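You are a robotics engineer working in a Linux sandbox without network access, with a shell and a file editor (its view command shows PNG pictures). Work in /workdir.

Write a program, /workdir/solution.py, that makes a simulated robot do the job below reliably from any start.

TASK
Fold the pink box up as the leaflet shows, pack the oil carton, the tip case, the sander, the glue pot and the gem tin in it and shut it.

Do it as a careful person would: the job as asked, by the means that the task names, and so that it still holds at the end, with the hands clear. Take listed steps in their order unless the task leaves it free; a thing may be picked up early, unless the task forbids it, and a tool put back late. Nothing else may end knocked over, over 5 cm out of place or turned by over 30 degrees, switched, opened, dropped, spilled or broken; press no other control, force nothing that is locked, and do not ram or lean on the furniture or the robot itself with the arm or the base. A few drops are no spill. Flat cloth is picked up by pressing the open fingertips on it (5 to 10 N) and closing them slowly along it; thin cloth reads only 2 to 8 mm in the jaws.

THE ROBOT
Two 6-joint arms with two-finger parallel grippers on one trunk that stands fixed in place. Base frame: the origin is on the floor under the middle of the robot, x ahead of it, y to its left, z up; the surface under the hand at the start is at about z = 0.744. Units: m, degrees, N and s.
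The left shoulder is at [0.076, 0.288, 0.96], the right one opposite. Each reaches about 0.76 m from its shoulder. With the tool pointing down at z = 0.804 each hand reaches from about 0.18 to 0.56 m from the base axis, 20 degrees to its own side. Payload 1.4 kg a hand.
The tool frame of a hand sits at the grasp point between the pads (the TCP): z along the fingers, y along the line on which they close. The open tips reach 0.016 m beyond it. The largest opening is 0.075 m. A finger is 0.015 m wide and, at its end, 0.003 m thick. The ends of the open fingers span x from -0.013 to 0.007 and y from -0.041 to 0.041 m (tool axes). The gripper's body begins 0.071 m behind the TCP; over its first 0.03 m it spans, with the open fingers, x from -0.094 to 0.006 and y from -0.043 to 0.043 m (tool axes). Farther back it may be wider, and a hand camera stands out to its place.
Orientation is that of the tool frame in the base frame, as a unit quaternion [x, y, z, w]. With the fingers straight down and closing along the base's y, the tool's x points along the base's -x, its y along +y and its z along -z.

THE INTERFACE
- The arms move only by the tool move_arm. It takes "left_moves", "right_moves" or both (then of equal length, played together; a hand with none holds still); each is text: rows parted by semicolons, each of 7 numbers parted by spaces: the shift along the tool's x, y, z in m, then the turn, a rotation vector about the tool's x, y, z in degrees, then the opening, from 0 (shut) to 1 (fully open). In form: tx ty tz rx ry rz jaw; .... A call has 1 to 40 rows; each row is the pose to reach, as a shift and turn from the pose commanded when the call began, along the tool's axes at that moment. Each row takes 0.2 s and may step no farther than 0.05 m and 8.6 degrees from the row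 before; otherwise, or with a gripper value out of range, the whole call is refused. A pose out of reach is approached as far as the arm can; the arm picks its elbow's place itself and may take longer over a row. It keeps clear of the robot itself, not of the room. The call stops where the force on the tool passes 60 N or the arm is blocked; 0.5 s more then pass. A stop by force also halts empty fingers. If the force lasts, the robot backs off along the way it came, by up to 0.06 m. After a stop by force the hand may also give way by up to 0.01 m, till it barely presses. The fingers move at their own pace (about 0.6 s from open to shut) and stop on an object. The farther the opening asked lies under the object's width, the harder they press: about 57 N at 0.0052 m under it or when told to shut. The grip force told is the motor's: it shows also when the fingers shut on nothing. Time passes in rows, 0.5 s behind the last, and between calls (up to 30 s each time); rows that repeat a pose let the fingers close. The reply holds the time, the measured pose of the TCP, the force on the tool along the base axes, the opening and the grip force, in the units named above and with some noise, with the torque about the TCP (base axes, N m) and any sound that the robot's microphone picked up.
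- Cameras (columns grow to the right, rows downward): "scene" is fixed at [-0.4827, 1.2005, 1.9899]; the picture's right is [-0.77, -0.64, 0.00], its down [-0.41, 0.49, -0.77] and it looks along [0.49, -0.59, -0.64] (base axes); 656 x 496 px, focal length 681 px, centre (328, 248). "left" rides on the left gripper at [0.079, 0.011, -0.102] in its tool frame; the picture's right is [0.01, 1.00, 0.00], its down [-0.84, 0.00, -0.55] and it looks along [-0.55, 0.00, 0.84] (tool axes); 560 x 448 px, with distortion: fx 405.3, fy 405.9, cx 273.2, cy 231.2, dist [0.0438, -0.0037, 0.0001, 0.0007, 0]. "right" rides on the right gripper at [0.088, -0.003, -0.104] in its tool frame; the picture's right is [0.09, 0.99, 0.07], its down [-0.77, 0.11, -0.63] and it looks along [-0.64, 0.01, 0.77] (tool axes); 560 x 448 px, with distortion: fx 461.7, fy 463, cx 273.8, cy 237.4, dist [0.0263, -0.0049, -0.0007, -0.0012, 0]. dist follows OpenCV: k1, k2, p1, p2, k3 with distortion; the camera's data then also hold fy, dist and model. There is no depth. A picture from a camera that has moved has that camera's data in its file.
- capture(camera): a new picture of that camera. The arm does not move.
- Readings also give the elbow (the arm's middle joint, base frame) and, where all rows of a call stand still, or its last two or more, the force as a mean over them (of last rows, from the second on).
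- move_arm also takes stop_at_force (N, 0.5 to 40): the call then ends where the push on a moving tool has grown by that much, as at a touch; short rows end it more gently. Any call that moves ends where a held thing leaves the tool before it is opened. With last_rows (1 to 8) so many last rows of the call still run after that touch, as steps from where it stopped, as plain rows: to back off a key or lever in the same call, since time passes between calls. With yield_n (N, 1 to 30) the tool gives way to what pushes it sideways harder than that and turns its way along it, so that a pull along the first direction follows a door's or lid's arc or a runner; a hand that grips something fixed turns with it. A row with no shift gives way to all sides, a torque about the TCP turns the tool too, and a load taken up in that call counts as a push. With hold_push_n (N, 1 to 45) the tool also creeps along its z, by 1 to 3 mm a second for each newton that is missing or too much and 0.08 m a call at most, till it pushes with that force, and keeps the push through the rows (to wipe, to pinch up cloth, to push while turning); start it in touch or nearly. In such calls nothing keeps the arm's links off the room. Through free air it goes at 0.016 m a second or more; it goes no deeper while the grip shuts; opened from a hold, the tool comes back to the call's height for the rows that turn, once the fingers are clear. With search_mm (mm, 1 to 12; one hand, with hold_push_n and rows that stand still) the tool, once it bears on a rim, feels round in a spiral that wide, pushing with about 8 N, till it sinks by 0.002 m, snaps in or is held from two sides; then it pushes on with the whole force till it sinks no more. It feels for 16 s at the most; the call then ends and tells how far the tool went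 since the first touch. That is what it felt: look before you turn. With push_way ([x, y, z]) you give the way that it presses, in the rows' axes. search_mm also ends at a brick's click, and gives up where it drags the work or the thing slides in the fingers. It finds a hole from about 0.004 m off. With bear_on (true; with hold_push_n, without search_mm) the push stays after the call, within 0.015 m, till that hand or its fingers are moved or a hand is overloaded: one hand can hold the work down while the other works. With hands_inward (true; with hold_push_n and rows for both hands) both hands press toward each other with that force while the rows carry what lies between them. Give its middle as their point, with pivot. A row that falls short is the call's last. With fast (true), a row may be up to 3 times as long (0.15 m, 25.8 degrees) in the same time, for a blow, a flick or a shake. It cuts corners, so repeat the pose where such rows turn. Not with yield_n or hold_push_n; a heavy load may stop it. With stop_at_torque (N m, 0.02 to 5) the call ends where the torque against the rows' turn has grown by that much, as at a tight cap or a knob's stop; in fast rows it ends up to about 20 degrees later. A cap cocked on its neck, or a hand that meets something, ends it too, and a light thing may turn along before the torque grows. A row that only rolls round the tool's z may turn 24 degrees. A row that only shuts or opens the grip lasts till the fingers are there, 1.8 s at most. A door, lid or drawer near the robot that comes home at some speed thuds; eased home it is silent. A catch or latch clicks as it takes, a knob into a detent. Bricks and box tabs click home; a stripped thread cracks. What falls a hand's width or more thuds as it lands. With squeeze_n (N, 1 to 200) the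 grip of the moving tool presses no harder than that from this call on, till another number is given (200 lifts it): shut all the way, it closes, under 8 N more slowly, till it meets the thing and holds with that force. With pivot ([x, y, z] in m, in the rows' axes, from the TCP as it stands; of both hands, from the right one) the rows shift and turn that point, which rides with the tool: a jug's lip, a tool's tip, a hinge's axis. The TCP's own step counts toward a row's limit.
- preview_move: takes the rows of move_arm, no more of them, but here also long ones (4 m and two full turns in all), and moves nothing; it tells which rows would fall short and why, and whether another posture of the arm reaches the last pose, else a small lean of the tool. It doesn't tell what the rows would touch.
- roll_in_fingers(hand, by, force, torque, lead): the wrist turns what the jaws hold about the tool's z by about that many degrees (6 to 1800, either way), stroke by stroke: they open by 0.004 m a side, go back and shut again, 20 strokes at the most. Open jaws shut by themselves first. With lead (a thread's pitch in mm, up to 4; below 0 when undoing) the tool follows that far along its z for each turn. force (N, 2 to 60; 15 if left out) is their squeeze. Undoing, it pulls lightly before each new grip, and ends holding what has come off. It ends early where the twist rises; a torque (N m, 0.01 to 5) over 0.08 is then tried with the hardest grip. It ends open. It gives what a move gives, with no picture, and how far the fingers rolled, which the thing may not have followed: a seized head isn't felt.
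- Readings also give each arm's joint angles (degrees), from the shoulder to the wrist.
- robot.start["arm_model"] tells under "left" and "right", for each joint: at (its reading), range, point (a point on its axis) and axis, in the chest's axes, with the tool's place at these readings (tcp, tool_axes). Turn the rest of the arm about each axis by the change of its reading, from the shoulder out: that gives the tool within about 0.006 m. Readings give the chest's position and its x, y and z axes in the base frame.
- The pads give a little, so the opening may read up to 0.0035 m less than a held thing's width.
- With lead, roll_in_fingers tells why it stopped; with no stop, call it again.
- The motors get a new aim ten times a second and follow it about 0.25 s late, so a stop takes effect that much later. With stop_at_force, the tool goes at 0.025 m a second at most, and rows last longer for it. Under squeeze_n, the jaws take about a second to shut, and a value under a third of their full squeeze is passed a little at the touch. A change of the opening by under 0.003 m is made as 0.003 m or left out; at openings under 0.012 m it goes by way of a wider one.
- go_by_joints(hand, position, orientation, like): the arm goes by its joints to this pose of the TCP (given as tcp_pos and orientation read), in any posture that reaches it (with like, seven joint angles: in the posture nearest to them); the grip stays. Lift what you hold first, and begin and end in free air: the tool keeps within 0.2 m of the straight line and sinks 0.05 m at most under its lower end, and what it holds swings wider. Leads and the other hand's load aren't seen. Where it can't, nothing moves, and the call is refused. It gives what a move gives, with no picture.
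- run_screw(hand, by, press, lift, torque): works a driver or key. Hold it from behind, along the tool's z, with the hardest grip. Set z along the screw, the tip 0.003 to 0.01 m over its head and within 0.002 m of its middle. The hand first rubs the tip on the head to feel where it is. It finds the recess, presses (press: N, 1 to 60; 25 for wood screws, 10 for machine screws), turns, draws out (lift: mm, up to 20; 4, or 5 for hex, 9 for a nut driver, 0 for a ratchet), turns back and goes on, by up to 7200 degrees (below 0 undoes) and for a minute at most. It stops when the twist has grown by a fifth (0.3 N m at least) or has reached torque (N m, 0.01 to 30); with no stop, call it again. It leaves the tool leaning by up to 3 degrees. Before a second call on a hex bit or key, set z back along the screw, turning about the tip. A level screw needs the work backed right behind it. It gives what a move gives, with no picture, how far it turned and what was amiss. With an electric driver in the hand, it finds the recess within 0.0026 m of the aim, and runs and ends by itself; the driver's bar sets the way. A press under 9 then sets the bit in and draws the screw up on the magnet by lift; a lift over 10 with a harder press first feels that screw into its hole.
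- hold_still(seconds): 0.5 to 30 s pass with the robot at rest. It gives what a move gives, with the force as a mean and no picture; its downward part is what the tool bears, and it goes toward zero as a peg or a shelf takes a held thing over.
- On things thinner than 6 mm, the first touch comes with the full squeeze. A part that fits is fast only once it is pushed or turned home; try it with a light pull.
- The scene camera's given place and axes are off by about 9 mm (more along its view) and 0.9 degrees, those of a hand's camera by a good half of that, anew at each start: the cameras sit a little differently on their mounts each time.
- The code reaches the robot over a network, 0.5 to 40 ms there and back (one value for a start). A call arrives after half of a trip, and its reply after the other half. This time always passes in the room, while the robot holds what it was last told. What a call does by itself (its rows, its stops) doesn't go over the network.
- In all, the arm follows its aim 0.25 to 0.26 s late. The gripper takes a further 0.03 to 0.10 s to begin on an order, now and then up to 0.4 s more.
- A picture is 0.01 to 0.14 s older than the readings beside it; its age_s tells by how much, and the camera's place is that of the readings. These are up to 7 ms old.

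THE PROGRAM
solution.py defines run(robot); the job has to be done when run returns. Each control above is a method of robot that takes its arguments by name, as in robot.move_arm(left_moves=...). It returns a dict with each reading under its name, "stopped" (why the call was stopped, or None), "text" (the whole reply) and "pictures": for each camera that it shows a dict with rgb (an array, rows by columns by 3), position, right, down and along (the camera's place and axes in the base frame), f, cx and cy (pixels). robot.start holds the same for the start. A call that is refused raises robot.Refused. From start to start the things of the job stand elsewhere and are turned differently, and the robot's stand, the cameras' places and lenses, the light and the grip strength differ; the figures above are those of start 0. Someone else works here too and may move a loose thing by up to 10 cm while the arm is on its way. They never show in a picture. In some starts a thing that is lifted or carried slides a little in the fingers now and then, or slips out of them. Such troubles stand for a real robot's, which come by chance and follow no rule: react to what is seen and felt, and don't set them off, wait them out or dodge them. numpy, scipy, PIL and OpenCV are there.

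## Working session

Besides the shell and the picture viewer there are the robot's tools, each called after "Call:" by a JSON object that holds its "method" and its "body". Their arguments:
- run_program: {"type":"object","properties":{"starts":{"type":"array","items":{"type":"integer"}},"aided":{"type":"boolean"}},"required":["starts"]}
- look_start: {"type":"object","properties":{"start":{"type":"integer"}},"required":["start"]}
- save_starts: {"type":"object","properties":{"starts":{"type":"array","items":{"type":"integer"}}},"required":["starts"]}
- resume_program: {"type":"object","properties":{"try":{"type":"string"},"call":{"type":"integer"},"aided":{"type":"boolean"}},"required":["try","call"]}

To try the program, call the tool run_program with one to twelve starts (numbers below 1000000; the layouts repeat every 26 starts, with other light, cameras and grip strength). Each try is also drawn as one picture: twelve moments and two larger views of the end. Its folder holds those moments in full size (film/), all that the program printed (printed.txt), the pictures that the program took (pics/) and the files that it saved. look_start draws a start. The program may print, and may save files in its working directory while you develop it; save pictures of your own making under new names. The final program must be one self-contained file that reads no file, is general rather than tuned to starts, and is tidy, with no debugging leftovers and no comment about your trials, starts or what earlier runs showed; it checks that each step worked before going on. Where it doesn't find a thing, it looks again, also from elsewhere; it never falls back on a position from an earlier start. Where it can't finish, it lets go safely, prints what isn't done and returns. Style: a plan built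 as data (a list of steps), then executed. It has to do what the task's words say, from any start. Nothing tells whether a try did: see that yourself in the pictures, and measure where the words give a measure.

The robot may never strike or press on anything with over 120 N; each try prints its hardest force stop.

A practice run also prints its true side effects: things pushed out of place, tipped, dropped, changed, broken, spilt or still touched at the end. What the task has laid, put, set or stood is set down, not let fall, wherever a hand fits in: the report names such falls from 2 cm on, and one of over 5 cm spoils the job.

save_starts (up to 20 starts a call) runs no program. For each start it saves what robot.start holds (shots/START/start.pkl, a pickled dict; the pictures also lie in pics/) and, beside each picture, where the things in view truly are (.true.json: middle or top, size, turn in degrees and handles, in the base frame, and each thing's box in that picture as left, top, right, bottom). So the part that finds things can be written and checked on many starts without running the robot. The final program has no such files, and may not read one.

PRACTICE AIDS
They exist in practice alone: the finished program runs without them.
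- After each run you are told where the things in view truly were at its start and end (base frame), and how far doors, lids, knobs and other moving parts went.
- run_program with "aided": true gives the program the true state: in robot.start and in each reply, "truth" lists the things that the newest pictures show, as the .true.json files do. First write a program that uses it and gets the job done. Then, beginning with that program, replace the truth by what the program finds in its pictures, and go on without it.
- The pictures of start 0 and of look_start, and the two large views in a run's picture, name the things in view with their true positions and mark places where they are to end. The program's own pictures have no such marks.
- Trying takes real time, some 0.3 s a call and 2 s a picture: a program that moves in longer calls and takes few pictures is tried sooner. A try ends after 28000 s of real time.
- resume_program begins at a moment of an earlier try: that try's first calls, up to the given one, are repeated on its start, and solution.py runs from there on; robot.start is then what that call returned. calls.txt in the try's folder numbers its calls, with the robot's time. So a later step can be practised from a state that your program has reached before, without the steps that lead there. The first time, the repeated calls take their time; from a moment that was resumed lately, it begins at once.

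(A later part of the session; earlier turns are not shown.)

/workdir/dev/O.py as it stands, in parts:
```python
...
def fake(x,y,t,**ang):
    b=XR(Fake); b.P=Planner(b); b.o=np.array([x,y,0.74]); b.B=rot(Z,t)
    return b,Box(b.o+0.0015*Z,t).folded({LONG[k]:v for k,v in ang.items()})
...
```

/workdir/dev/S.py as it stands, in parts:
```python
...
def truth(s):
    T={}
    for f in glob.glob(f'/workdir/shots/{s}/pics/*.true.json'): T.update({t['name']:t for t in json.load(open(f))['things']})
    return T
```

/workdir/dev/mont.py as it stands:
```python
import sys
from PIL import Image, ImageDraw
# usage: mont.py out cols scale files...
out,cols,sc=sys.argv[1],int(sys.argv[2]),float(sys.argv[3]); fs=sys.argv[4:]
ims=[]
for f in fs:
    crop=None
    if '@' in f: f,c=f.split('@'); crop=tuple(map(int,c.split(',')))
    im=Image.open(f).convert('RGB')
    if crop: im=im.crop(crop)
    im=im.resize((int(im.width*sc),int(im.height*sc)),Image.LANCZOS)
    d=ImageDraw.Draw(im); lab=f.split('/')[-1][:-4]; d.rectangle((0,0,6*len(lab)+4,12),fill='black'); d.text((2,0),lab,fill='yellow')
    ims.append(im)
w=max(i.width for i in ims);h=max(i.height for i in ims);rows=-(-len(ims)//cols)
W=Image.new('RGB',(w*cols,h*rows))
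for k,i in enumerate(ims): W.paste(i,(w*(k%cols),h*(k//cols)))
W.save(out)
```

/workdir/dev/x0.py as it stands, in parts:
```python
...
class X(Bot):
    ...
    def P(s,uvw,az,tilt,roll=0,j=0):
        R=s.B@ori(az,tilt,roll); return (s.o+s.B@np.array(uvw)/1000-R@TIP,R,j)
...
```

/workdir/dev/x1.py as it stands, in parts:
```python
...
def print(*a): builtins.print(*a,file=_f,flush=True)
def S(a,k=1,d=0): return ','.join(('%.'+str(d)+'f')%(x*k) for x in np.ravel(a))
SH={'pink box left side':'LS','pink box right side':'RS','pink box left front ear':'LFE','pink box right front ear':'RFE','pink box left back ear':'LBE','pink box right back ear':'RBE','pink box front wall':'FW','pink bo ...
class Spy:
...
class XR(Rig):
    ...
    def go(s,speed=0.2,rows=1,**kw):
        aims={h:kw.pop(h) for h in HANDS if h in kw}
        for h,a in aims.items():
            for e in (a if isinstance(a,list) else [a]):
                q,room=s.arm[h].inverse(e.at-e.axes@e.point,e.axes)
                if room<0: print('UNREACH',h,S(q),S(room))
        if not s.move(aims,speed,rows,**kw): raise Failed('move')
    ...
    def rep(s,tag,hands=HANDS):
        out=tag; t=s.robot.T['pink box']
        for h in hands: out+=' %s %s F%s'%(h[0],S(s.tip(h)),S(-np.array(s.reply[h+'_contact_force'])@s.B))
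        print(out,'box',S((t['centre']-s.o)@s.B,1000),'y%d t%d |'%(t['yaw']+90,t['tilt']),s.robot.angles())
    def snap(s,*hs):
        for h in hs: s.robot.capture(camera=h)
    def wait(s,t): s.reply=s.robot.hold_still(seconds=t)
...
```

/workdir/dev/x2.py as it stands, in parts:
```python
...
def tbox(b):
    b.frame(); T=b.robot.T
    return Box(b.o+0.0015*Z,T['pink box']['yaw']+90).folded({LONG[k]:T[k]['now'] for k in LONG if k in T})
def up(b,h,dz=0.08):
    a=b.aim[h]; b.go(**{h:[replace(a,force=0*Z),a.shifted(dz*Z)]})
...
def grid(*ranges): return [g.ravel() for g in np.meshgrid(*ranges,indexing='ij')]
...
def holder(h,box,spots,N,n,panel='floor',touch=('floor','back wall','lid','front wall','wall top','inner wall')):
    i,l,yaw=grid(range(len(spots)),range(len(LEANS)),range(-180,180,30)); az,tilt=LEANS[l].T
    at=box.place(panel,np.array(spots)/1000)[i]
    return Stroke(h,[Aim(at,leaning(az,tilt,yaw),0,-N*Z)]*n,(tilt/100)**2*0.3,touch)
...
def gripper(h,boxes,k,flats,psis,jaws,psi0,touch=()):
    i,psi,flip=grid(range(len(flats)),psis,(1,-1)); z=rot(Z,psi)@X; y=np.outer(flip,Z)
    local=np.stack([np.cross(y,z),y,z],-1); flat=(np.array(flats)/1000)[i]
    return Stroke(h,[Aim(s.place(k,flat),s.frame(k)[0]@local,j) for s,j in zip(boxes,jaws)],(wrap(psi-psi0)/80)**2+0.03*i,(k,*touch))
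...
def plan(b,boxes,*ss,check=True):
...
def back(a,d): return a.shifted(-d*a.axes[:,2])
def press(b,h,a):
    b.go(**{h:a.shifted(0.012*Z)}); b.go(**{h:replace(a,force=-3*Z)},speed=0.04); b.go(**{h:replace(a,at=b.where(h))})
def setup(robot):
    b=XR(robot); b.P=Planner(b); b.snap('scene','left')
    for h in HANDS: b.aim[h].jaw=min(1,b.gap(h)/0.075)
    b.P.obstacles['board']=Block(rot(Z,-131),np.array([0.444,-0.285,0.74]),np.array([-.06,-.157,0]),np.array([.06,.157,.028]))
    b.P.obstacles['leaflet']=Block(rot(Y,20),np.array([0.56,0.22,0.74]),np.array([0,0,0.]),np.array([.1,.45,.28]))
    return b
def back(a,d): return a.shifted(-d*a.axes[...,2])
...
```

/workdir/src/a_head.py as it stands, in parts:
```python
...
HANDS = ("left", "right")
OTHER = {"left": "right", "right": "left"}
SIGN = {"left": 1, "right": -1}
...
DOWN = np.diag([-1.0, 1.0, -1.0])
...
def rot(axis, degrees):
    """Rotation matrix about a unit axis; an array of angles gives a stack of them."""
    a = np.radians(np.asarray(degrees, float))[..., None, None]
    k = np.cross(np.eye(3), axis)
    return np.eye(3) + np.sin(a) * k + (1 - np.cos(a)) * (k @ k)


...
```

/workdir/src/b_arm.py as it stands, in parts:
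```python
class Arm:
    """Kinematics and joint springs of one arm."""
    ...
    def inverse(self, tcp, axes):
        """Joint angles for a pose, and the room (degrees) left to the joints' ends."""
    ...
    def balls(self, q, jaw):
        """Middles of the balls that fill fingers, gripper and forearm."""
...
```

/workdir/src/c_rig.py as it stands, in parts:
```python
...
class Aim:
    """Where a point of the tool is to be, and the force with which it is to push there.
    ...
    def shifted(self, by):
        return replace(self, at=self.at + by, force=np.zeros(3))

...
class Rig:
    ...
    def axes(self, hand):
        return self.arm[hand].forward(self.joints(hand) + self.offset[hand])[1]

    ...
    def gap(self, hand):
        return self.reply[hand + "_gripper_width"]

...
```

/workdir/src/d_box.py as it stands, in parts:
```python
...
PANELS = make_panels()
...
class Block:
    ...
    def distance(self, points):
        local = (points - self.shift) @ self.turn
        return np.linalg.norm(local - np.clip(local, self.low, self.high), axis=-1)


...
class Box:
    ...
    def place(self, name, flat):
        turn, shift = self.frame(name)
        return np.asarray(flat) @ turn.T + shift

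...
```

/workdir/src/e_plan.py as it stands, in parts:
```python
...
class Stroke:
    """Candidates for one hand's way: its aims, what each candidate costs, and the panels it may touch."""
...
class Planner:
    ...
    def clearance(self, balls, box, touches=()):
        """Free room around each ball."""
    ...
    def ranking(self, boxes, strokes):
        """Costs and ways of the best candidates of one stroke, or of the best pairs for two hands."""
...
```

```bash
cd /workdir && cat dev/x2.py dev/e8.py dev/e10.py dev/tail.py dev/mk.sh dev/show.sh dev/O.py dev/S.py; tail -5 runs/026_start15/calls.txt
```

```text
LONG={v:k.replace('pink box ','').replace('lid wing','wing').replace('lid flap','flap') for k,v in SH.items()}
def tbox(b):
    b.frame(); T=b.robot.T
    return Box(b.o+0.0015*Z,T['pink box']['yaw']+90).folded({LONG[k]:T[k]['now'] for k in LONG if k in T})
def up(b,h,dz=0.08):
    a=b.aim[h]; b.go(**{h:[replace(a,force=0*Z),a.shifted(dz*Z)]})
def hold(b,h,u,v,az,tilt,roll,N=20,w=2,over=80):
    b.go(**{h:[b.A([u,v,w+over],az,tilt,roll),b.A([u,v,w+15],az,tilt,roll)]})
    b.go(**{h:b.A([u,v,w],az,tilt,roll,F=[0,0,-3])},speed=0.04)
    b.go(**{h:b.A(b.tip(h),az,tilt,roll,F=[0,0,-N])}); b.rep('hold',[h])
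def lift(b,h,FH,tl=12):
    sg=SIGN[h]; o=OTHER[h]; hd=b.aim[o]; b.frame()
    def Q(v,w,fv=0,fw=0,t=tl,j=1): return b.A([0,sg*v,w],-90*sg,t,90*sg,j,[0,-sg*fv,fw],sg)
    def H(f): return replace(hd,force=hd.force+b.B@[0,sg*f,0])
    b.go(**{h:[Q(152,70),Q(152,15)]}); b.go(**{h:Q(152,0,0,-3)},speed=0.04); w0=b.tip(h)[2]
    b.go(**{h:[Q(146,w0,1,-0.7),Q(142,w0,2.5,-0.7),Q(142,w0,5,-1.5),Q(142,w0,9,-2),Q(142,w0,FH,-2)],o:[H(0),H(0),H(2),H(5),H(FH-5)]},rows=3); b.rep('pushed',[h]); v0=abs(b.tip(h)[1])
    b.go(**{h:[Q(v0-48+48*np.cos(np.radians(th)),w0+48*np.sin(np.radians(th)),f,2-th/15) for th,f in ((10,FH),(20,FH),(30,FH),(40,FH),(50,FH-2))]},speed=0.04); b.rep('lifted',[h])
    b.go(**{h:[replace(b.aim[h],force=0*Z),Q(165,45,0,0,30)],o:H(0)},speed=0.1)
    b.go(**{h:[Q(160,8,0,0,30,0),Q(155,6,0,0,30,0)]},speed=0.08,rows=3); b.rep('off',[h])
def arc(b,k,flat,ths,axes,f,j=0,point=TIP,also={}):
    box=tbox(b).folded(also); out=[]
    for th in ths:
        s=box.folded({LONG[k]:th}); out.append(Aim(s.place(LONG[k],np.array(flat)/1000),axes,j,s.frame(LONG[k])[0][:,2]*f,point))
    return out
def grid(*ranges): return [g.ravel() for g in np.meshgrid(*ranges,indexing='ij')]
def leaning(az,tilt,yaw): return attitude(az,tilt,yaw-az)
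LEANS=np.array([(az,t) for t in (0,10,20,30,38,45,52,58) for az in np.linspace(-180,180,min(1+t//2,18),endpoint=False)])
def holder(h,box,spots,N,n,panel='floor',touch=('floor','back wall','lid','front wall','wall top','inner wall')):
    i,l,yaw=grid(range(len(spots)),range(len(LEANS)),range(-180,180,30)); az,tilt=LEANS[l].T
    at=box.place(panel,np.array(spots)/1000)[i]
    return Stroke(h,[Aim(at,leaning(az,tilt,yaw),0,-N*Z)]*n,(tilt/100)**2*0.3,touch)
def sweeper(h,boxes,k,flats,forces,extra,turns=(0,),touch=()):
    i,l,yaw,turn=grid(range(len(flats)),range(len(LEANS)),range(-180,180,20),turns); az,tilt=LEANS[l].T
    flat=(np.array(flats)/1000)[i]; x,z,r=Arm.FINGER.T; pts=np.vstack([np.c_[x,s*(r-0.001),z] for s in (1,-1)])-TIP; r=np.r_[r,r]
    ol=PANELS[k].outline; aims=[]; worst=0
    for n,(s,f,e) in enumerate(zip(boxes,forces,extra)):
        T=s.frame(k)[0]; ax=leaning(az,tilt,yaw+turn*n/(len(boxes)-1)); loc=pts@np.swapaxes(ax,1,2)@T+flat[:,None]
        ins=((loc>ol.min(0)-0.002)&(loc<ol.max(0)+0.002))[...,:2].all(-1); off=np.where(ins,loc[...,2]+r,0).max(1)+CARD/2
        aims.append(Aim(s.place(k,flat-np.outer(off+e,Z)),ax,0,T[:,2]*f)); worst=np.maximum(worst,off)
    return Stroke(h,aims,(worst/0.04)**2+abs(turn)/600+0.03*i,(k,*touch))
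def gripper(h,boxes,k,flats,psis,jaws,psi0,touch=()):
    i,psi,flip=grid(range(len(flats)),psis,(1,-1)); z=rot(Z,psi)@X; y=np.outer(flip,Z)
    local=np.stack([np.cross(y,z),y,z],-1); flat=(np.array(flats)/1000)[i]
    return Stroke(h,[Aim(s.place(k,flat),s.frame(k)[0]@local,j) for s,j in zip(boxes,jaws)],(wrap(psi-psi0)/80)**2+0.03*i,(k,*touch))
def travel(b,box,**aims):
    t=time.time(); r,p=b.P.route(aims,box)
    if p>0.5: print('route price %.1f'%p)
    if not b.travel(r,aims): raise Failed('travel')
def plan(b,boxes,*ss,check=True):
    t=time.time()
    for c,ways in b.P.ranking(boxes,ss):
        print('plan %.2f (%.1fs)'%(c,time.time()-t),*['%s at %s z %s x %s'%(h[0],S((o[1].at-b.o)@b.B,1000),S(o[1].axes[:,2],1,1),S(o[1].axes[:,0],1,1)) for h,o in ways.items()])
        if c>3: break
        if not check: return list(ways.values())
        first={h:w[0] for h,w in ways.items()}; r,p=b.P.route(first,boxes[0])
        if p<2 and b.allows(r,ways):
            if not b.travel(r,first): raise Failed('travel')
            return list(ways.values())
        print('  rejected, route %.1f'%p)
    raise Failed('no plan')
def back(a,d): return a.shifted(-d*a.axes[:,2])
def press(b,h,a):
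    b.go(**{h:a.shifted(0.012*Z)}); b.go(**{h:replace(a,force=-3*Z)},speed=0.04); b.go(**{h:replace(a,at=b.where(h))})
def setup(robot):
    b=XR(robot); b.P=Planner(b); b.snap('scene','left')
    for h in HANDS: b.aim[h].jaw=min(1,b.gap(h)/0.075)
    b.P.obstacles['board']=Block(rot(Z,-131),np.array([0.444,-0.285,0.74]),np.array([-.06,-.157,0]),np.array([.06,.157,.028]))
    b.P.obstacles['leaflet']=Block(rot(Y,20),np.array([0.56,0.22,0.74]),np.array([0,0,0.]),np.array([.1,.45,.28]))
    return b
def back(a,d): return a.shifted(-d*a.axes[...,2])
def fold(b,k,h,ths,flats,f,spots,N,backs,wait=4,verbose=False,touch=(),hold_panel='floor',turns=(0,)):
    o=OTHER[h]; box=tbox(b); n=LONG[k]; m=len(ths)
    st=[t if isinstance(t,dict) else {k:t} for t in ths]; st=[st[0]]+st+[st[i] for i in backs]
    boxes=[box.folded({LONG[a]:v for a,v in t.items()}) for t in st]
    s=sweeper(h,boxes,n,flats,[0]+[f]*m+[0]*len(backs),[0.012]+[0]*(m+len(backs)),turns,touch); s.aims=[back(s.aims[0],0.05),*s.aims,back(s.aims[-1],0.05)]; boxes=[boxes[0],*boxes,boxes[-1]]
    g=holder(o,box,spots,N,len(boxes),hold_panel); g.aims[0]=g.aims[0].shifted(0.06*Z)
    A,H=plan(b,boxes,s,g)
    press(b,o,H[1]); b.rep('held',[o]); b.snap(h)
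    b.go(**{h:A[1]},speed=0.08)
    follow(b,h,A[3:m+2],f,verbose)
    b.wait(wait); b.snap('scene')
    b.go(**{h:A[m+2:]},speed=0.08); up(b,o,0.06); b.rep('rest',[])
def follow(b,h,A,f0,verbose=False):
    f=f0
    for a in A:
        n=a.force/np.linalg.norm(a.force)
        for t in range(3):
            b.go(**{h:replace(a,force=n*f)},speed=0.07); lag=(a.at-b.where(h,a.point))@n
            if verbose or (a is A[-1] and t==0): b.rep('  cmd %s f%.1f'%(S((a.at-b.o)@b.B,1000),f),[h])
            f=np.clip(f+lag*200,0,f0*2+1)
            if lag<0.005: break
def side(b,h):
    sg=SIGN[h]; k=h[0].upper()+'S'; lift(b,h,14); ax=b.aim[h].axes
    if b.ang(k)<12: raise Failed
    b.go(**{h:arc(b,k,[0,sg*133,-4],[15],ax,0)+arc(b,k,[0,sg*133,-4],[45,70,90,110,130],ax,5)},speed=0.06); b.wait(5); b.rep('peak',[h])
    b.go(**{h:arc(b,k,[0,sg*135,-4],[110,85,60],ax,0)},speed=0.08); up(b,h); up(b,OTHER[h]); b.rep('rest',[])
def ear(b,k,peak=150):
    sg=1 if k[0]=='L' else -1; e=1 if k[1]=='B' else -1; h='left'; ax=b.B@attitude(0,5*e,0); p=[e*110,sg*122,-5]
    a=arc(b,k,p,[-30],ax,0)[0]
    b.go(left=[a.shifted(0.06*Z),a])
    b.go(left=arc(b,k,p,[0,30,60,90,120,peak],ax,1.5),speed=0.06); b.wait(3); b.rep(k+' peak',[h])
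    b.go(left=arc(b,k,p,[125,100,75],ax,0),speed=0.08); up(b,h,0.06); b.rep('rest',[])
def run(robot):
    b=XR(robot); A=b.A
    b.go(right=A([0,-170,100],0,0,0),left=A([0,60,100],0,0)); b.snap('scene')
    hold(b,'left',0,0,-90,25,90,25); b.snap('right','scene'); side(b,'right')
    b.go(left=A([0,200,100],0,0))
    hold(b,'right',0,0,70,45,-70,20); b.snap('left','scene'); side(b,'left')
    b.snap('left','scene')
    hold(b,'right',160,-40,60,55,-80,12); b.snap('scene')
    ear(b,'LFE'); ear(b,'RFE')
    b.go(left=A([0,150,100],0,0)); up(b,'right',0.1); b.snap('left','scene')
    hold(b,'right',-150,-50,90,50,-90,12); b.snap('scene')
    ear(b,'LBE'); ear(b,'RBE')
    b.go(left=A([0,100,120],0,0)); up(b,'right',0.1); b.go(right=A([0,-250,120],0,0)); b.snap('left','scene')
def pitch(b,h,degs):
    box=tbox(b); n=h+' side'; sg=SIGN[h]
    for d in degs:
        box=tbox(b); e=np.sign(d)
        s=gripper(h,[box]*2,n,[(0,sg*112,0)],-90*sg+np.arange(-40,41,10),[0.4,0],-90*sg,(h+' front ear',h+' back ear')); g=s.aims[1]; c=box.place('floor',[e*0.077,0,0])
        def T(t): R=rot(b.B[:,1],t); return Aim(c+(g.at-c)@R.T,R@g.axes,0,-2*Z)
        s.aims=[back(s.aims[0],0.05),*s.aims,T(d/2),T(d)]
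        s.touches=tuple(PANELS)
        A,=plan(b,[box]*5,s); b.go(**{h:A[1]},speed=0.08); b.go(**{h:A[2]},rows=5); b.rep('grip %.4f'%b.gap(h),[h])
        for a in A[3:]: b.go(**{h:a},speed=0.05); b.rep('pitch',[h])
        b.wait(3); b.snap('scene',OTHER[h]); b.go(**{h:[A[3],A[2]]},speed=0.05); b.go(**{h:A[1]},rows=3); b.go(**{h:A[0]}); b.rep('rest',[])
def run(robot):
    b=setup(robot); spots=[(u,v,1.5) for u in (-50,0,50) for v in (-60,0,60)]
    travel(b,tbox(b),left=b.A([-130,30,190],0,0)); b.snap('left')
    for k in ('RFE','LBE'):
        sg=1 if k[0]=='L' else -1; e=1 if k[1]=='B' else -1; S_=k[0]+'S'
        fold(b,k,HANDS[sg<0],[{k:b.ang(k)}]+[{k:t,S_:82 if t<130 else 78} for t in range(30,151,20) if t>b.ang(k)+10],[(e*116,sg*126,0)],2,spots,15,(-2,-3,-4),verbose=True)
    travel(b,tbox(b),right=b.A([0,-250,120],70,20))
    pitch(b,'left',(45,-45))
    travel(b,tbox(b),left=b.A([-130,30,190],0,0)); b.snap('left','scene'); b.rep('end')
_run=run
def run(robot):
    try: _run(robot)
    except Exception:
        import traceback; print(traceback.format_exc()[-500:])
cd /workdir; cat src/[a-e]_*.py dev/x1.py "$@" dev/tail.py > solution.py; python3 -m py_compile solution.py
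cd /workdir; date; R=$(ls -d runs/* | tail -1); echo $R; cat $R/log.txt;  python3 dev/mont.py tmp/a.png ${1:-4} ${2:-0.7} $(ls $R/pics/*.png | grep -v 000_ | tail -${3:-12})
import sys,os; sys.path.insert(0,'/workdir/dev')
exec(open('/workdir/dev/S.py').read()); os.chdir('/workdir/tmp')
exec(open('/workdir/dev/x1.py').read().replace("file=_f,","")); exec(open('/workdir/dev/x2.py').read())
class Fake: start={**start(15),'truth':list(truth(15).values())}; Refused=Exception
def fake(x,y,t,**ang):
    b=XR(Fake); b.P=Planner(b); b.o=np.array([x,y,0.74]); b.B=rot(Z,t)
    return b,Box(b.o+0.0015*Z,t).folded({LONG[k]:v for k,v in ang.items()})
def tryplan(tag,*a):
    builtins.print(tag,end=' ')
    try: return plan(*a,check=False)
    except Failed: pass
import glob,pickle,json,re,sys
for _f in sorted(glob.glob('/workdir/src/*.py')): exec(compile(open(_f).read(),_f,'exec'))
from PIL import Image
np.set_printoptions(precision=3, suppress=True, linewidth=200)
def start(s): return pickle.load(open(f'/workdir/shots/{s}/start.pkl','rb'))
def truth(s):
    T={}
    for f in glob.glob(f'/workdir/shots/{s}/pics/*.true.json'): T.update({t['name']:t for t in json.load(open(f))['things']})
    return T
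160 254.5 s move_arm
161 255.4 s move_arm
162 258.5 s move_arm
163 258.5 s capture
164 258.5 s capture
```

View /workdir/start0/pics/000_scene.png

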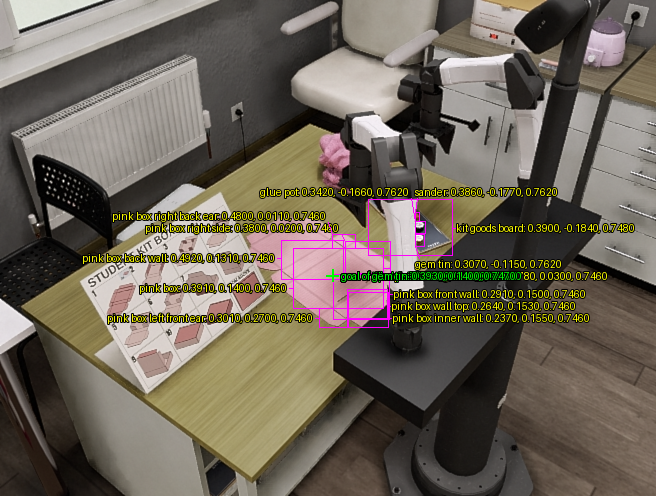

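```bash
cd /workdir && ls runs/026_start15 runs/026_start15/film && python3 dev/mont.py tmp/a.png 2 1.2 $(ls runs/026_start15/pics/*.png | tail -2) && ls tmp
```

```text
runs/026_start15:
calls.txt
film
film.png
log.txt
pics
printed.txt
solution.py

runs/026_start15/film:
00_156s.png
01_163s.png
02_174s.png
03_189s.png
04_199s.png
05_212s.png
06_212s.png
07_224s.png
08_233s.png
09_250s.png
10_258s.png
11_258s.png
a.png
b.png
cl.py
hand.py
log.txt
o1.py
o2.py
scenes0.png
scenes1.png
scenes2.png
summ.py
t.py
top.py
```

View /workdir/tmp/a.png

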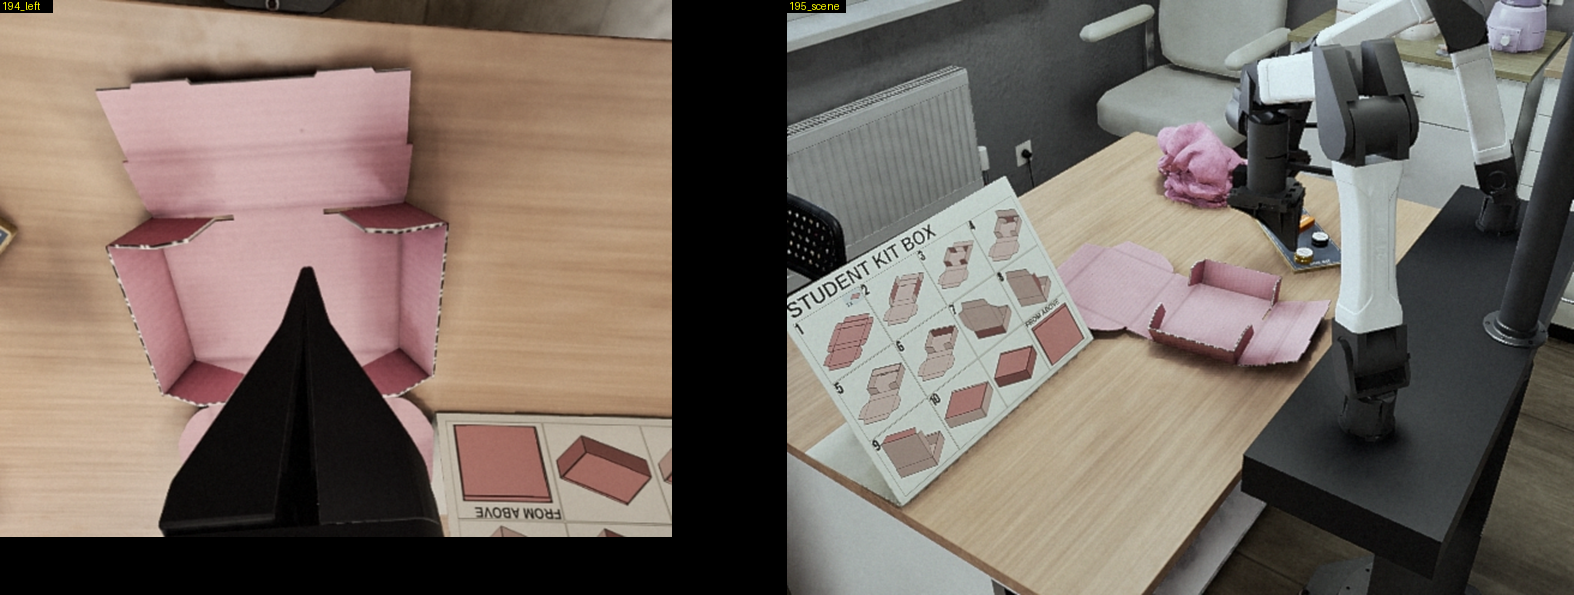

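```bash
cd /workdir && cat > dev/e11.py <<'EOF'
def wallstroke(h,box,path):
    v,lean,yaw,flip=grid((-20,0,20),range(-45,46,15),(-15,0,15),(90,-90)); B=rot(Z,box.turn); aims=[]
    for du,w,tilt,j,fu,fw in path:
        ax=B@rot(Z,yaw)@rot(Y,-tilt)@rot(X,lean)@rot(Z,flip)@DOWN
        at=box.place('floor',np.c_[0*v+du-76.5,v,0*v+w]/1000); far=ax[:,:,1]*np.sign(ax[:,:,1]@B[:,0])[:,None]
        aims.append(Aim(at-far*j/2000,ax,j/75,B@[fu,0,fw]))
    return Stroke(h,aims,(lean/90)**2+(yaw/40)**2+(v/80)**2,('front wall','wall top','inner wall','floor','left front ear','right front ear'))
PATH=[(-135,70,35,0,0,0),(-122,12,40,0,0,0),(-88,14,40,0,0,0),(-70,48,40,0,1,1),(-42,74,35,20,1,1),(-4,84,30,40,3,0),(20,80,30,60,4,-1),(38,68,30,60,4,-3),(44,52,25,60,2,-4),(40,34,10,50,0,-4),(30,22,0,36,0,-3),(4,16,0,0,0,-2)]
def run(robot):
    b=setup(robot); box=tbox(b); h='left'; o=OTHER[h]; b.rep('start')
    spots=[(u,v,1.5) for u in (20,35,50) for v in (-70,-35,0,35,70)]
    s=wallstroke(h,box,PATH); g=holder(o,box,spots,20,len(PATH)); g.aims[0]=g.aims[0].shifted(0.06*Z)
    A,H=plan(b,[box]*len(PATH),s,g); press(b,o,H[1])
    for a,p in zip(A[1:],PATH[1:]):
        b.go(**{h:a},speed=0.06,rows=3); b.snap('scene'); b.rep(S([p[0]-76.5,p[1]])+' g%.3f'%b.gap(h),[h])
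    b.wait(2); b.snap('left','right')
    b.go(**{h:replace(A[-1],jaw=0.5)},rows=4); up(b,h); up(b,o); b.snap('scene','left'); b.rep('end')
EOF
cat > tmp/t.py <<'EOF'
exec(open('/workdir/dev/O.py').read()); exec(open('/workdir/dev/e11.py').read())
spots=[(u,v,1.5) for u in (20,35,50) for v in (-70,-35,0,35,70)]
for x,y,t in ((.409,.071,8),(.4,.2,0),(.45,.1,0),(.42,.1,-20),(.42,.1,25)):
  for h in HANDS:
    b,box=fake(x,y,t,LS=65,RS=65,LFE=85,RFE=85,LBE=85,RBE=85,FW=20)
    s=wallstroke(h,box,PATH); g=holder(OTHER[h],box,spots,20,len(PATH))
    c,w=b.P.ranking([box]*len(PATH),[s,g])[0]; print(x,y,t,h,'%.2f'%c,'alone %.2f'%b.P.ranking([box]*len(PATH),[s])[0][0],[S(a[1].axes[:,2],1,1)+' x '+S(a[1].axes[:,0],1,1) for a in w.values()])
EOF
python3 tmp/t.py
```

```text
0.409 0.071 8 left 30.28 alone 17.65 ['0.7,-0.2,-0.7 x 0.0,1.0,-0.2', '0.0,0.3,-0.9 x 0.0,-0.9,-0.3']
0.409 0.071 8 right 16.90 alone 16.90 ['0.1,0.8,-0.5 x -0.7,0.5,0.5', '0.0,0.0,-1.0 x -0.9,0.5,0.0']
0.4 0.2 0 left 16.81 alone 16.80 ['0.3,-0.8,-0.5 x -0.6,-0.6,0.5', '0.2,0.3,-0.9 x -0.5,-0.8,-0.3']
0.4 0.2 0 right 29.78 alone 29.77 ['0.3,0.8,-0.5 x 0.6,-0.6,-0.5', '-0.3,-0.0,-0.9 x -0.0,-1.0,0.0']
0.45 0.1 0 left 13.67 alone 10.40 ['0.3,-0.8,-0.5 x -0.6,-0.6,0.5', '0.3,0.1,-0.9 x -0.8,-0.5,-0.3']
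0.45 0.1 0 right 17.26 alone 17.24 ['0.3,0.8,-0.5 x -0.6,0.6,0.5', '0.3,-0.1,-0.9 x -0.5,0.9,-0.2']
0.42 0.1 -20 left 11.75 alone 11.74 ['0.2,-0.7,-0.7 x -0.8,-0.5,0.4', '0.0,0.0,-1.0 x 0.9,-0.5,0.0']
0.42 0.1 -20 right 29.83 alone 29.83 ['0.5,0.7,-0.5 x 0.4,-0.7,-0.5', '-0.2,-0.0,-1.0 x -0.5,-0.9,0.1']
0.42 0.1 25 left 28.04 alone 16.38 ['0.6,0.2,-0.7 x -0.5,0.8,-0.2', '0.2,0.5,-0.9 x 0.0,-0.9,-0.5']
0.42 0.1 25 right 4.86 alone 4.85 ['-0.1,0.8,-0.5 x 0.8,-0.2,-0.5', '-0.3,-0.2,-0.9 x -0.5,0.9,-0.0']
```

```bash
cd /workdir && cat >> dev/O.py <<'EOF'
def why(b,boxes,ways,touches={}):
    B={}
    for h,w in ways.items():
        arm=b.arm[h]; out=[]; B[h]=[]
        for a,box in zip(w,boxes):
            q,room=arm.inverse(*a.pose); bl=arm.balls(q,a.jaw); B[h].append(bl); cl=b.P.clearance(bl,box,touches.get(h,tuple(PANELS))); J=np.minimum(q-arm.limits[:,0],arm.limits[:,1]-q)
            out.append((room,J.argmin()+1 if abs(J.min()-room)<1e-6 else 0,cl.min()*1000,cl.argmin(),1000*min((k.distance(bl)-Arm.RADII).min() for k in b.P.BODY)))
        o=np.array(out); i,k,m=o[:,0].argmin(),o[:,2].argmin(),o[:,4].argmin()
        builtins.print('   ',h,'room %.0f J%d @%d'%(o[i,0],o[i,1],i),'clear %.0f ball%d @%d'%(o[k,2],o[k,3],k),'body %.0f @%d'%(o[m,4],m))
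    if len(B)>1: g=b.P.gap(*map(np.array,B.values())); builtins.print('    gap %.0f @%d'%(g.min()*1000,g.argmin()))
EOF
sed -i 's/^PATH=.*/PATH=[(-125,70,20,0,0,0),(-118,14,20,0,0,0),(-95,16,20,0,0,0),(-72,50,20,0,1,1),(-42,74,20,20,1,1),(-4,84,20,40,3,0),(20,80,20,55,4,-1),(38,68,20,55,4,-3),(44,52,20,55,2,-4),(40,34,10,48,0,-4),(30,22,0,36,0,-3),(4,16,0,0,0,-2)]/' dev/e11.py
cat > tmp/t.py <<'EOF'
exec(open('/workdir/dev/O.py').read()); exec(open('/workdir/dev/e11.py').read())
spots=[(u,v,1.5) for u in (20,35,50) for v in (-70,-35,0,35,70)]
for x,y,t in ((.409,.071,8),(.4,.2,0),(.45,.1,0),(.42,.1,-20),(.42,.1,25)):
  for h in HANDS:
    b,box=fake(x,y,t,LS=65,RS=65,LFE=85,RFE=85,LBE=85,RBE=85,FW=20)
    s=wallstroke(h,box,PATH); g=holder(OTHER[h],box,spots,20,len(PATH))
    c,w=b.P.ranking([box]*len(PATH),[s,g])[0]; print(x,y,t,h,'%.2f'%c,'alone %.2f'%b.P.ranking([box]*len(PATH),[s])[0][0],[S(a[1].axes[:,2],1,1)+' x '+S(a[1].axes[:,0],1,1) for a in w.values()])
    if c>1: why(b,[box]*20,w)
EOF
python3 tmp/t.py
```

```text
0.409 0.071 8 left 11.69 alone 7.15 ['0.2,-0.5,-0.8 x 0.3,0.8,-0.5', '0.2,0.3,-0.9 x -0.5,-0.8,-0.3']
    left room 21 J3 @1 clear -11 ball30 @0 body -11 @0
    right room 57 J0 @0 clear 19 ball19 @0 body 76 @0
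    gap 0 @10
0.409 0.071 8 right 6.51 alone 6.48 ['-0.1,0.7,-0.7 x 0.5,-0.6,-0.7', '0.3,-0.1,-0.9 x -0.8,0.5,-0.3']
    right room 28 J3 @1 clear -5 ball31 @0 body -5 @0
    left room 59 J3 @0 clear 22 ball6 @0 body 77 @0
    gap 30 @10
0.4 0.2 0 left 23.81 alone 10.44 ['0.2,0.7,-0.7 x -0.2,0.7,0.7', '0.0,0.5,-0.9 x -0.0,-0.9,-0.5']
    left room 19 J4 @10 clear -10 ball37 @1 body -10 @1
    right room 33 J0 @0 clear 9 ball9 @0 body 93 @0
    gap -16 @10
0.4 0.2 0 right 14.17 alone 14.16 ['0.1,0.7,-0.7 x 0.4,-0.6,-0.7', '-0.3,-0.0,-0.9 x -0.0,-1.0,0.0']
    right room 47 J0 @10 clear -18 ball31 @0 body -18 @0
    left room 15 J4 @0 clear 11 ball19 @0 body 82 @0
    gap 41 @10
0.45 0.1 0 left 0.49 alone 0.12 ['0.3,-0.5,-0.8 x 0.2,0.9,-0.5', '0.4,0.4,-0.9 x -0.4,-0.8,-0.5']
0.45 0.1 0 right 0.35 alone 0.31 ['0.3,0.5,-0.8 x 0.2,-0.9,-0.5', '-0.1,-0.3,-0.9 x -0.0,1.0,-0.3']
0.42 0.1 -20 left 2.27 alone 1.12 ['0.3,-0.3,-0.9 x 0.2,1.0,-0.2', '0.0,0.5,-0.9 x -0.0,-0.9,-0.5']
    left room 8 J3 @1 clear 4 ball34 @1 body 4 @1
    right room 29 J0 @0 clear 18 ball37 @0 body 86 @0
    gap 19 @10
0.42 0.1 -20 right 9.58 alone 9.55 ['0.3,0.7,-0.7 x 0.2,-0.7,-0.7', '-0.2,-0.5,-0.9 x -0.5,0.8,-0.3']
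    right room 56 J3 @2 clear -10 ball40 @1 body -10 @1
    left room 32 J0 @0 clear 15 ball21 @0 body 78 @0
    gap 34 @10
0.42 0.1 25 left 1.11 alone 0.42 ['0.4,-0.4,-0.8 x 0.0,0.9,-0.5', '0.2,0.5,-0.9 x 0.0,-0.9,-0.5']
    left room 32 J3 @1 clear 7 ball19 @2 body 12 @1
    right room 43 J0 @0 clear 14 ball22 @0 body 79 @0
    gap 20 @10
0.42 0.1 25 right 0.35 alone 0.34 ['0.1,0.6,-0.8 x 0.5,-0.7,-0.5', '-0.3,-0.2,-0.9 x -0.5,0.9,-0.0']
```

```bash
cd /workdir && cat tmp/top.py && python3 tmp/top.py && python3 -c "
exec(open('dev/S.py').read())
for k,v in truth(3).items(): print(k,{a:b for a,b in v.items() if a not in('name','box')})" | cut -c1-220
```

```text
import sys; sys.path.insert(0,'dev')
from L0 import *
import glob
tiles=[]
res=0.0035
for s in range(26):
    st=pickle.load(open(f'shots/{s}/start.pkl','rb')); T={}
    for f in glob.glob(f'shots/{s}/pics/*.true.json'): T.update({t['name']:t for t in json.load(open(f))['things']})
    x,y=np.meshgrid(np.arange(0.9,0.0,-res),np.arange(0.6,-0.45,-res),indexing='ij')
    z=T['pink box']['centre'][2] if 'pink box' in T else 0.742
    P=np.stack([x,y,0*x+z],-1); im=None
    for c in ('scene','right','left'):
        cam=Cam(st['pictures'][c]); px=cam.proj(P).astype(np.float32)
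        a=cv2.remap(cam.rgb,px[...,0],px[...,1],cv2.INTER_AREA)
        if im is None: im=a
        else:
            ok=(px[...,0]>1)&(px[...,0]<558)&(px[...,1]>1)&(px[...,1]<446)&((a.max(2)>80)|(px[...,1]<200)); im[ok]=a[ok]
    im=im.copy()
    def pix(p): return (int((0.6-p[1])/res),int((0.9-p[0])/res))
    for xx in (0.2,0.4,0.6): cv2.line(im,pix((xx,0.6)),pix((xx,-0.45)),(0,255,255),1)
    cv2.line(im,pix((0,0)),pix((0.9,0)),(0,255,255),1)
    if 'pink box' in T:
        o,B=boxframe(list(T.values())); pts=[(u,v) for u,v in HALF]+[(u,-v) for u,v in HALF[::-1]]
        cv2.polylines(im,[np.array([pix(o+B@[u/1000,v/1000,0]) for u,v in pts])],True,(255,0,0),1)
    cv2.putText(im,str(s),(3,20),0,0.7,(255,255,0),2); tiles.append(im)
tiles+=[0*im]*4
Image.fromarray(np.vstack([np.hstack(tiles[i:i+6]) for i in range(0,30,6)])).save('tmp/a.png')
pink box {'centre': [0.432, 0.185, 0.749], 'size': [0.193, 0.153, 0.003], 'yaw': -98.0, 'tilt': 0, 'foot_top_z': [0.748, 0.751]}
oil carton {'centre': [0.475, -0.04, 0.766], 'size': [0.07, 0.03, 0.018], 'yaw': 128.0, 'tilt': 0, 'foot_top_z': [0.757, 0.775]}
pink box inside {'top': [0.434, 0.184, 0.751], 'size': [0.166, 0.116], 'yaw': -98.0}
tip case {'centre': [0.459, -0.105, 0.765], 'size': [0.072, 0.036, 0.016], 'yaw': -27.0, 'tilt': 0, 'foot_top_z': [0.757, 0.773]}
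sander {'centre': [0.418, -0.153, 0.766], 'size': [0.057, 0.024, 0.019], 'yaw': 137.0, 'tilt': 0, 'foot_top_z': [0.757, 0.776]}
glue pot {'centre': [0.398, -0.2, 0.765], 'size': [0.032, 0.032, 0.016], 'yaw': -120.0, 'tilt': 0, 'foot_top_z': [0.757, 0.773]}
gem tin {'centre': [0.329, -0.201, 0.765], 'size': [0.035, 0.035, 0.016], 'yaw': 180.0, 'tilt': 0, 'foot_top_z': [0.757, 0.773]}
pink box right front ear {'centre': [0.314, 0.08, 0.749], 'handles': [[0.292, 0.087, 0.749]], 'moves': 'turns', 'axis': [0.14, 0.99, 0.0], 'pivot': [0.343, 0.075, 0.749], 'now': -0.0, 'shut_open': [90.0, 0.0]}
pink box wall top {'centre': [0.305, 0.203, 0.749], 'moves': 'turns', 'axis': [0.14, 0.99, 0.0], 'pivot': [0.309, 0.202, 0.749], 'now': -0.0, 'shut_open': [90.0, 0.0]}
pink box front wall {'centre': [0.333, 0.199, 0.749], 'moves': 'turns', 'axis': [0.14, 0.99, 0.0], 'pivot': [0.356, 0.196, 0.749], 'now': -0.0, 'shut_open': [90.0, 0.0]}
pink box inner wall {'centre': [0.279, 0.207, 0.749], 'handles': [[0.263, 0.209, 0.749]], 'moves': 'turns', 'axis': [0.14, 0.99, 0.0], 'pivot': [0.302, 0.203, 0.749], 'now': -0.0, 'shut_open': [90.0, 0.0]}
pink box right side {'centre': [0.415, 0.065, 0.749], 'moves': 'turns', 'axis': [-0.99, 0.14, 0.0], 'pivot': [0.419, 0.089, 0.749], 'now': 0.0, 'shut_open': [90.0, 0.0]}
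pink box left front ear {'centre': [0.348, 0.318, 0.749], 'handles': [[0.324, 0.312, 0.749]], 'moves': 'turns', 'axis': [0.14, 0.99, 0.0], 'pivot': [0.377, 0.315, 0.749], 'now': -0.0, 'shut_open': [90.0, 0.0]}
pink box left side {'centre': [0.449, 0.304, 0.749], 'moves': 'turns', 'axis': [0.99, -0.14, 0.0], 'pivot': [0.446, 0.28, 0.749], 'now': 0.0, 'shut_open': [90.0, 0.0]}
pink box right back ear {'centre': [0.514, 0.051, 0.749], 'handles': [[0.535, 0.052, 0.749]], 'moves': 'turns', 'axis': [-0.14, -0.99, 0.0], 'pivot': [0.488, 0.054, 0.749], 'now': 0.0, 'shut_open': [90.0, 0.0]}
pink box back wall {'centre': [0.532, 0.17, 0.749], 'moves': 'turns', 'axis': [-0.14, -0.99, 0.0], 'pivot': [0.508, 0.174, 0.749], 'now': -0.0, 'shut_open': [90.0, 0.0]}
```

View /workdir/tmp/a.png

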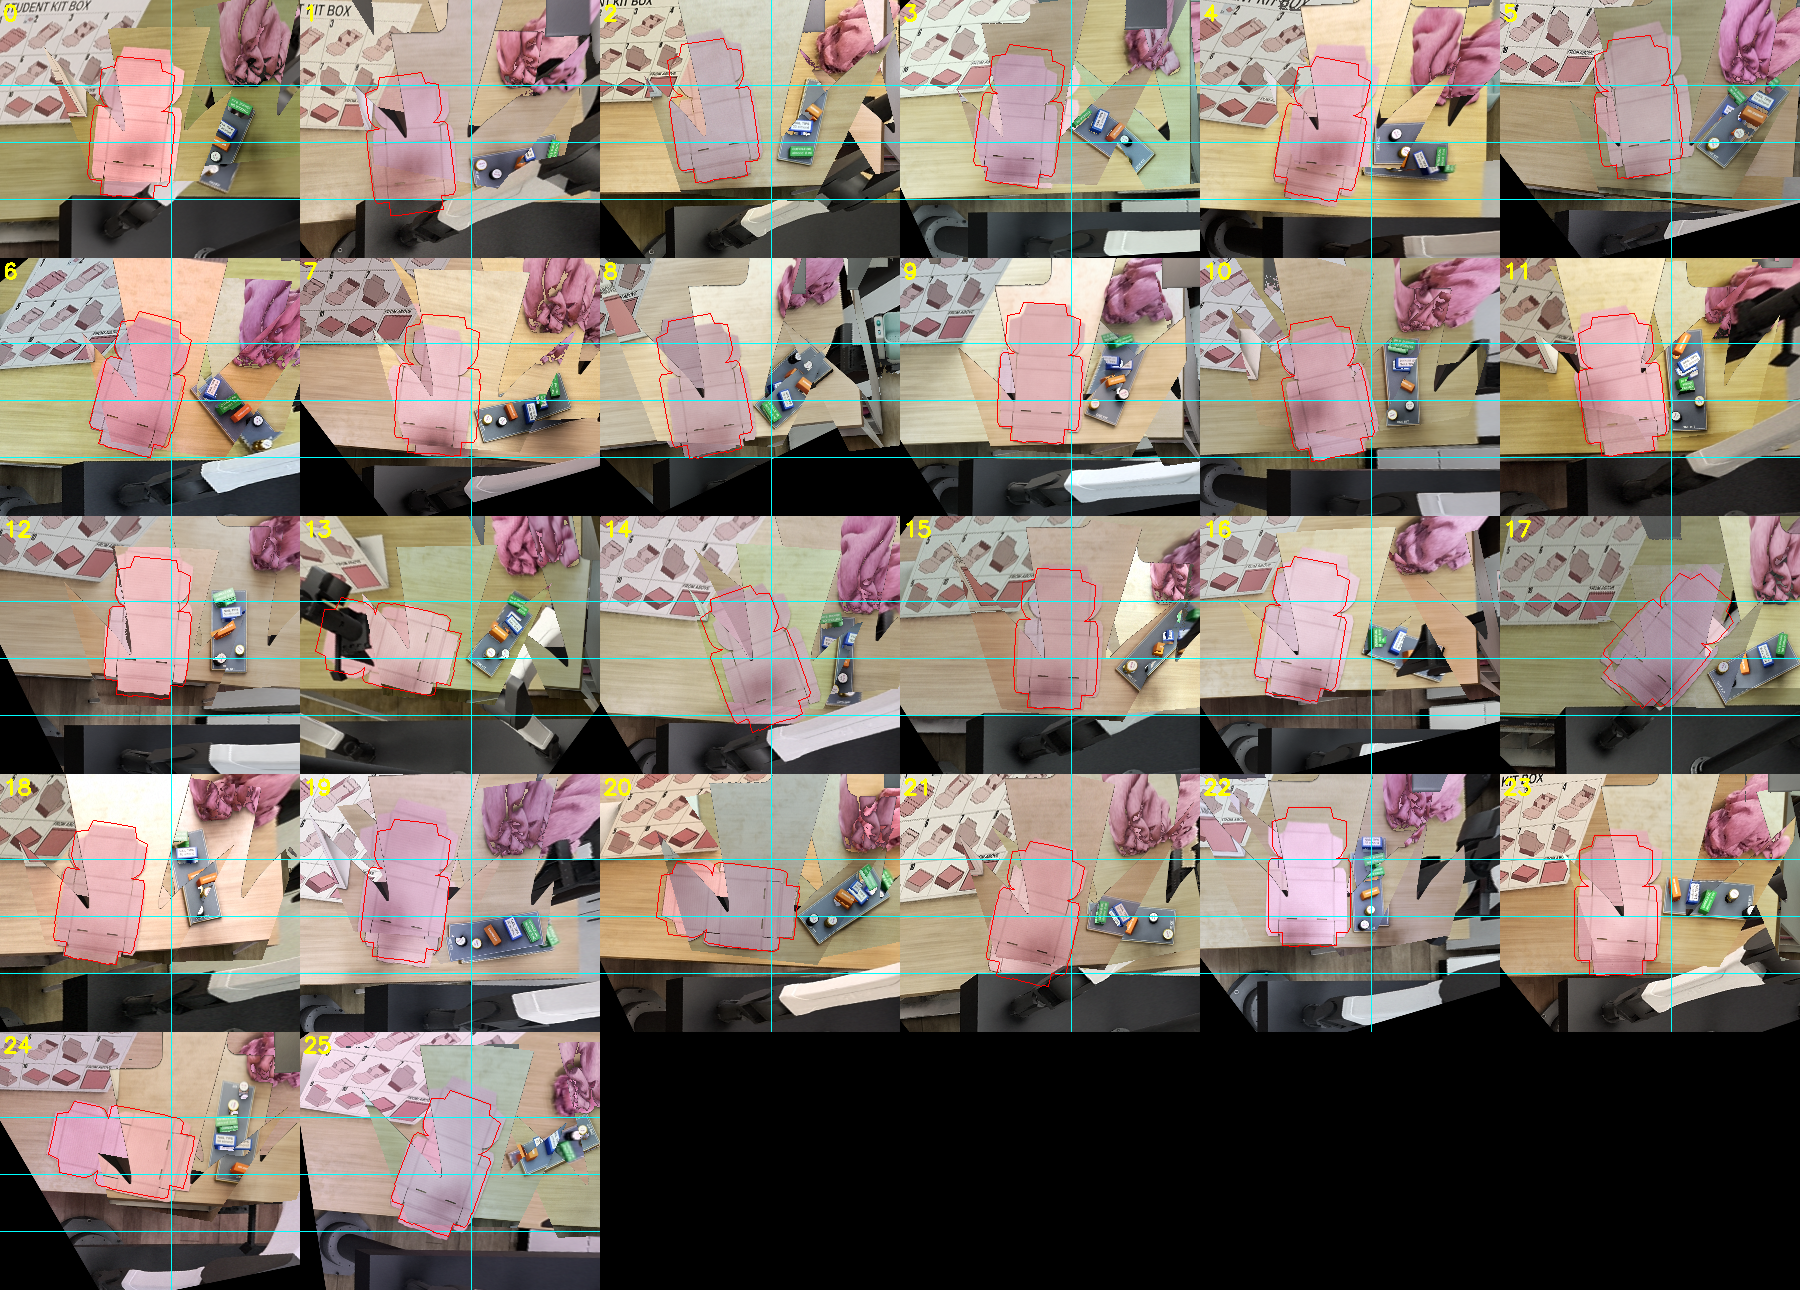

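```bash
cd /workdir && cat >> dev/x2.py <<'EOF'
def relocate(b,h,x,y,t,lift=0.004):
    box=tbox(b); n=h+' side'; sg=SIGN[h]; new=replace(box,origin=np.array([x,y,box.origin[2]]),turn=t); boxes=[box]*3+[new]*3
    s=gripper(h,boxes,n,[(0,sg*118,0)],-90*sg+np.arange(-40,41,10),[0.4,0.4,0,0,0.4,0.4],-90*sg,(h+' front ear',h+' back ear'))
    for i in (0,-1): s.aims[i]=back(s.aims[i],0.06)
    A,=plan(b,boxes,s); b.go(**{h:A[1]},speed=0.08); b.go(**{h:A[2]},rows=5); b.rep('grip %.4f'%b.gap(h),[h])
    b.go(**{h:[A[2].shifted(lift*Z),A[3].shifted(lift*Z),A[3]]},speed=0.06); b.go(**{h:A[4]},rows=3); b.go(**{h:A[5]}); b.snap('scene'); b.rep('moved',[])
EOF
sed -i "s/b=setup(robot); box=tbox(b); h='left'/b=setup(robot); relocate(b,'left',0.465,0.06,0); box=tbox(b); h='right'/" dev/e11.py; bash dev/mk.sh dev/x2.py dev/e11.py
```

```text
(no output)
```

Call:
{"method": "resume_program", "body": {"try": "026_start15", "call": 162, "aided": true}}

```text
start 15: the program ran to its end; ended at 299 s after 45 calls; force stops 0; side effects: none; picture: runs/027_start15/film.png
truly, at the start (base frame, m): pink box middle [0.407, 0.054, 0.741], turned -92.0 degrees; oil carton middle [0.534, -0.373, 0.757], turned 80.0 degrees; pink box inside top [0.409, 0.054, 0.742], turned -92.0 degrees; tip case middle [0.472, -0.321, 0.756], turned 96.0 degrees; sander middle [0.426, -0.288, 0.757], turned 80.0 degrees; glue pot middle [0.368, -0.253, 0.757], turned 171.0 degrees; gem tin middle [0.367, -0.18, 0.758], turned -13.0 degrees; pink box wall top middle [0.279, 0.059, 0.741], turned to -0.0 degrees (shut 90.0, open 0.0); pink box inner wall middle [0.252, 0.06, 0.741], turned to 0.0 degrees (shut 90.0, open 0.0); pink box front wall middle [0.307, 0.058, 0.741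], turned to -0.0 degrees (shut 90.0, open 0.0); pink box right front ear middle [0.301, -0.063, 0.741], turned to -0.0 degrees (shut 90.0, open 0.0); kit goods board middle [0.444, -0.285, 0.744], turned -131.0 degrees; pink box right side middle [0.403, -0.066, 0.741], turned to 0.0 degrees (shut 90.0, open 0.0); pink box left front ear middle [0.309, 0.178, 0.741], turned to -0.0 degrees (shut 90.0, open 0.0); pink box left side middle [0.412, 0.175, 0.741], turned to 0.0 degrees (shut 90.0, open 0.0); pink box back wall middle [0.508, 0.051, 0.741], turned to -0.0 degrees (shut 90.0, open 0.0)
truly, at the end (base frame, m): pink box middle [0.469, 0.063, 0.741], turned -88.0 degrees; oil carton middle [0.534, -0.373, 0.757], turned 80.0 degrees; pink box inside top [0.471, 0.063, 0.742], turned -88.0 degrees; tip case middle [0.472, -0.321, 0.756], turned 96.0 degrees; sander middle [0.426, -0.288, 0.757], turned 80.0 degrees; glue pot middle [0.368, -0.253, 0.757], turned 171.0 degrees; gem tin middle [0.367, -0.18, 0.758], turned -13.0 degrees; pink box wall top middle [0.392, 0.061, 0.786], turned to 141.8 degrees (shut 90.0, open 0.0); pink box front wall middle [0.391, 0.061, 0.765], turned to 86.1 degrees (shut 90.0, open 0.0); pink box inner wall middle [0.408, 0.061, 0.765], turned to 5.6 degrees (shut 90.0, open 0.0); pink box left back ear middle [0.541, 0.152, 0.775], turned to 87.4 degrees (shut 90.0, open 0.0); pink box back wall middle [0.57, 0.066, 0.745], turned to 10.9 degrees (shut 90.0, open 0.0); pink box right back ear middle [0.547, -0.021, 0.775], turned to 86.3 degrees (shut 90.0, open 0.0); pink box right front ear middle [0.427, -0.041, 0.765], turned to 164.0 degrees (shut 90.0, open 0.0); pink box left side middle [0.466, 0.172, 0.761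], turned to 57.1 degrees (shut 90.0, open 0.0); pink box left front ear middle [0.421, 0.164, 0.765], turned to 163.5 degrees (shut 90.0, open 0.0)
truly, parts that move: pink box wall top turns from 90 (shut) to 0 (open) degrees: -0 at the start, -0 to 151.7 on the way, 141.8 at the end; pink box inner wall turns from 90 (shut) to 0 (open) degrees: 0 at the start, -13.8 to 12.5 on the way, 5.6 at the end; pink box front wall turns from 90 (shut) to 0 (open) degrees: -0 at the start, -0 to 112.2 on the way, 86.1 at the end; pink box right front ear turns from 90 (shut) to 0 (open) degrees: -0 at the start, -0 to 166.9 on the way, 164 at the end; pink box right side turns from 90 (shut) to 0 (open) degrees: 0 at the start, 0 to 84 on the way, 58.6 at the end; pink box left front ear turns from 90 (shut) to 0 (open) degrees: -0 at the start, -0 to 166.9 on the way, 163.5 at the end; pink box left side turns from 90 (shut) to 0 (open) degrees: 0 at the start, 0 to 72.3 on the way, 57.1 at the end; pink box back wall turns from 90 (shut) to 0 (open) degrees: -0 at the start, -0 to 38.6 on the way, 10.9 at the end
```

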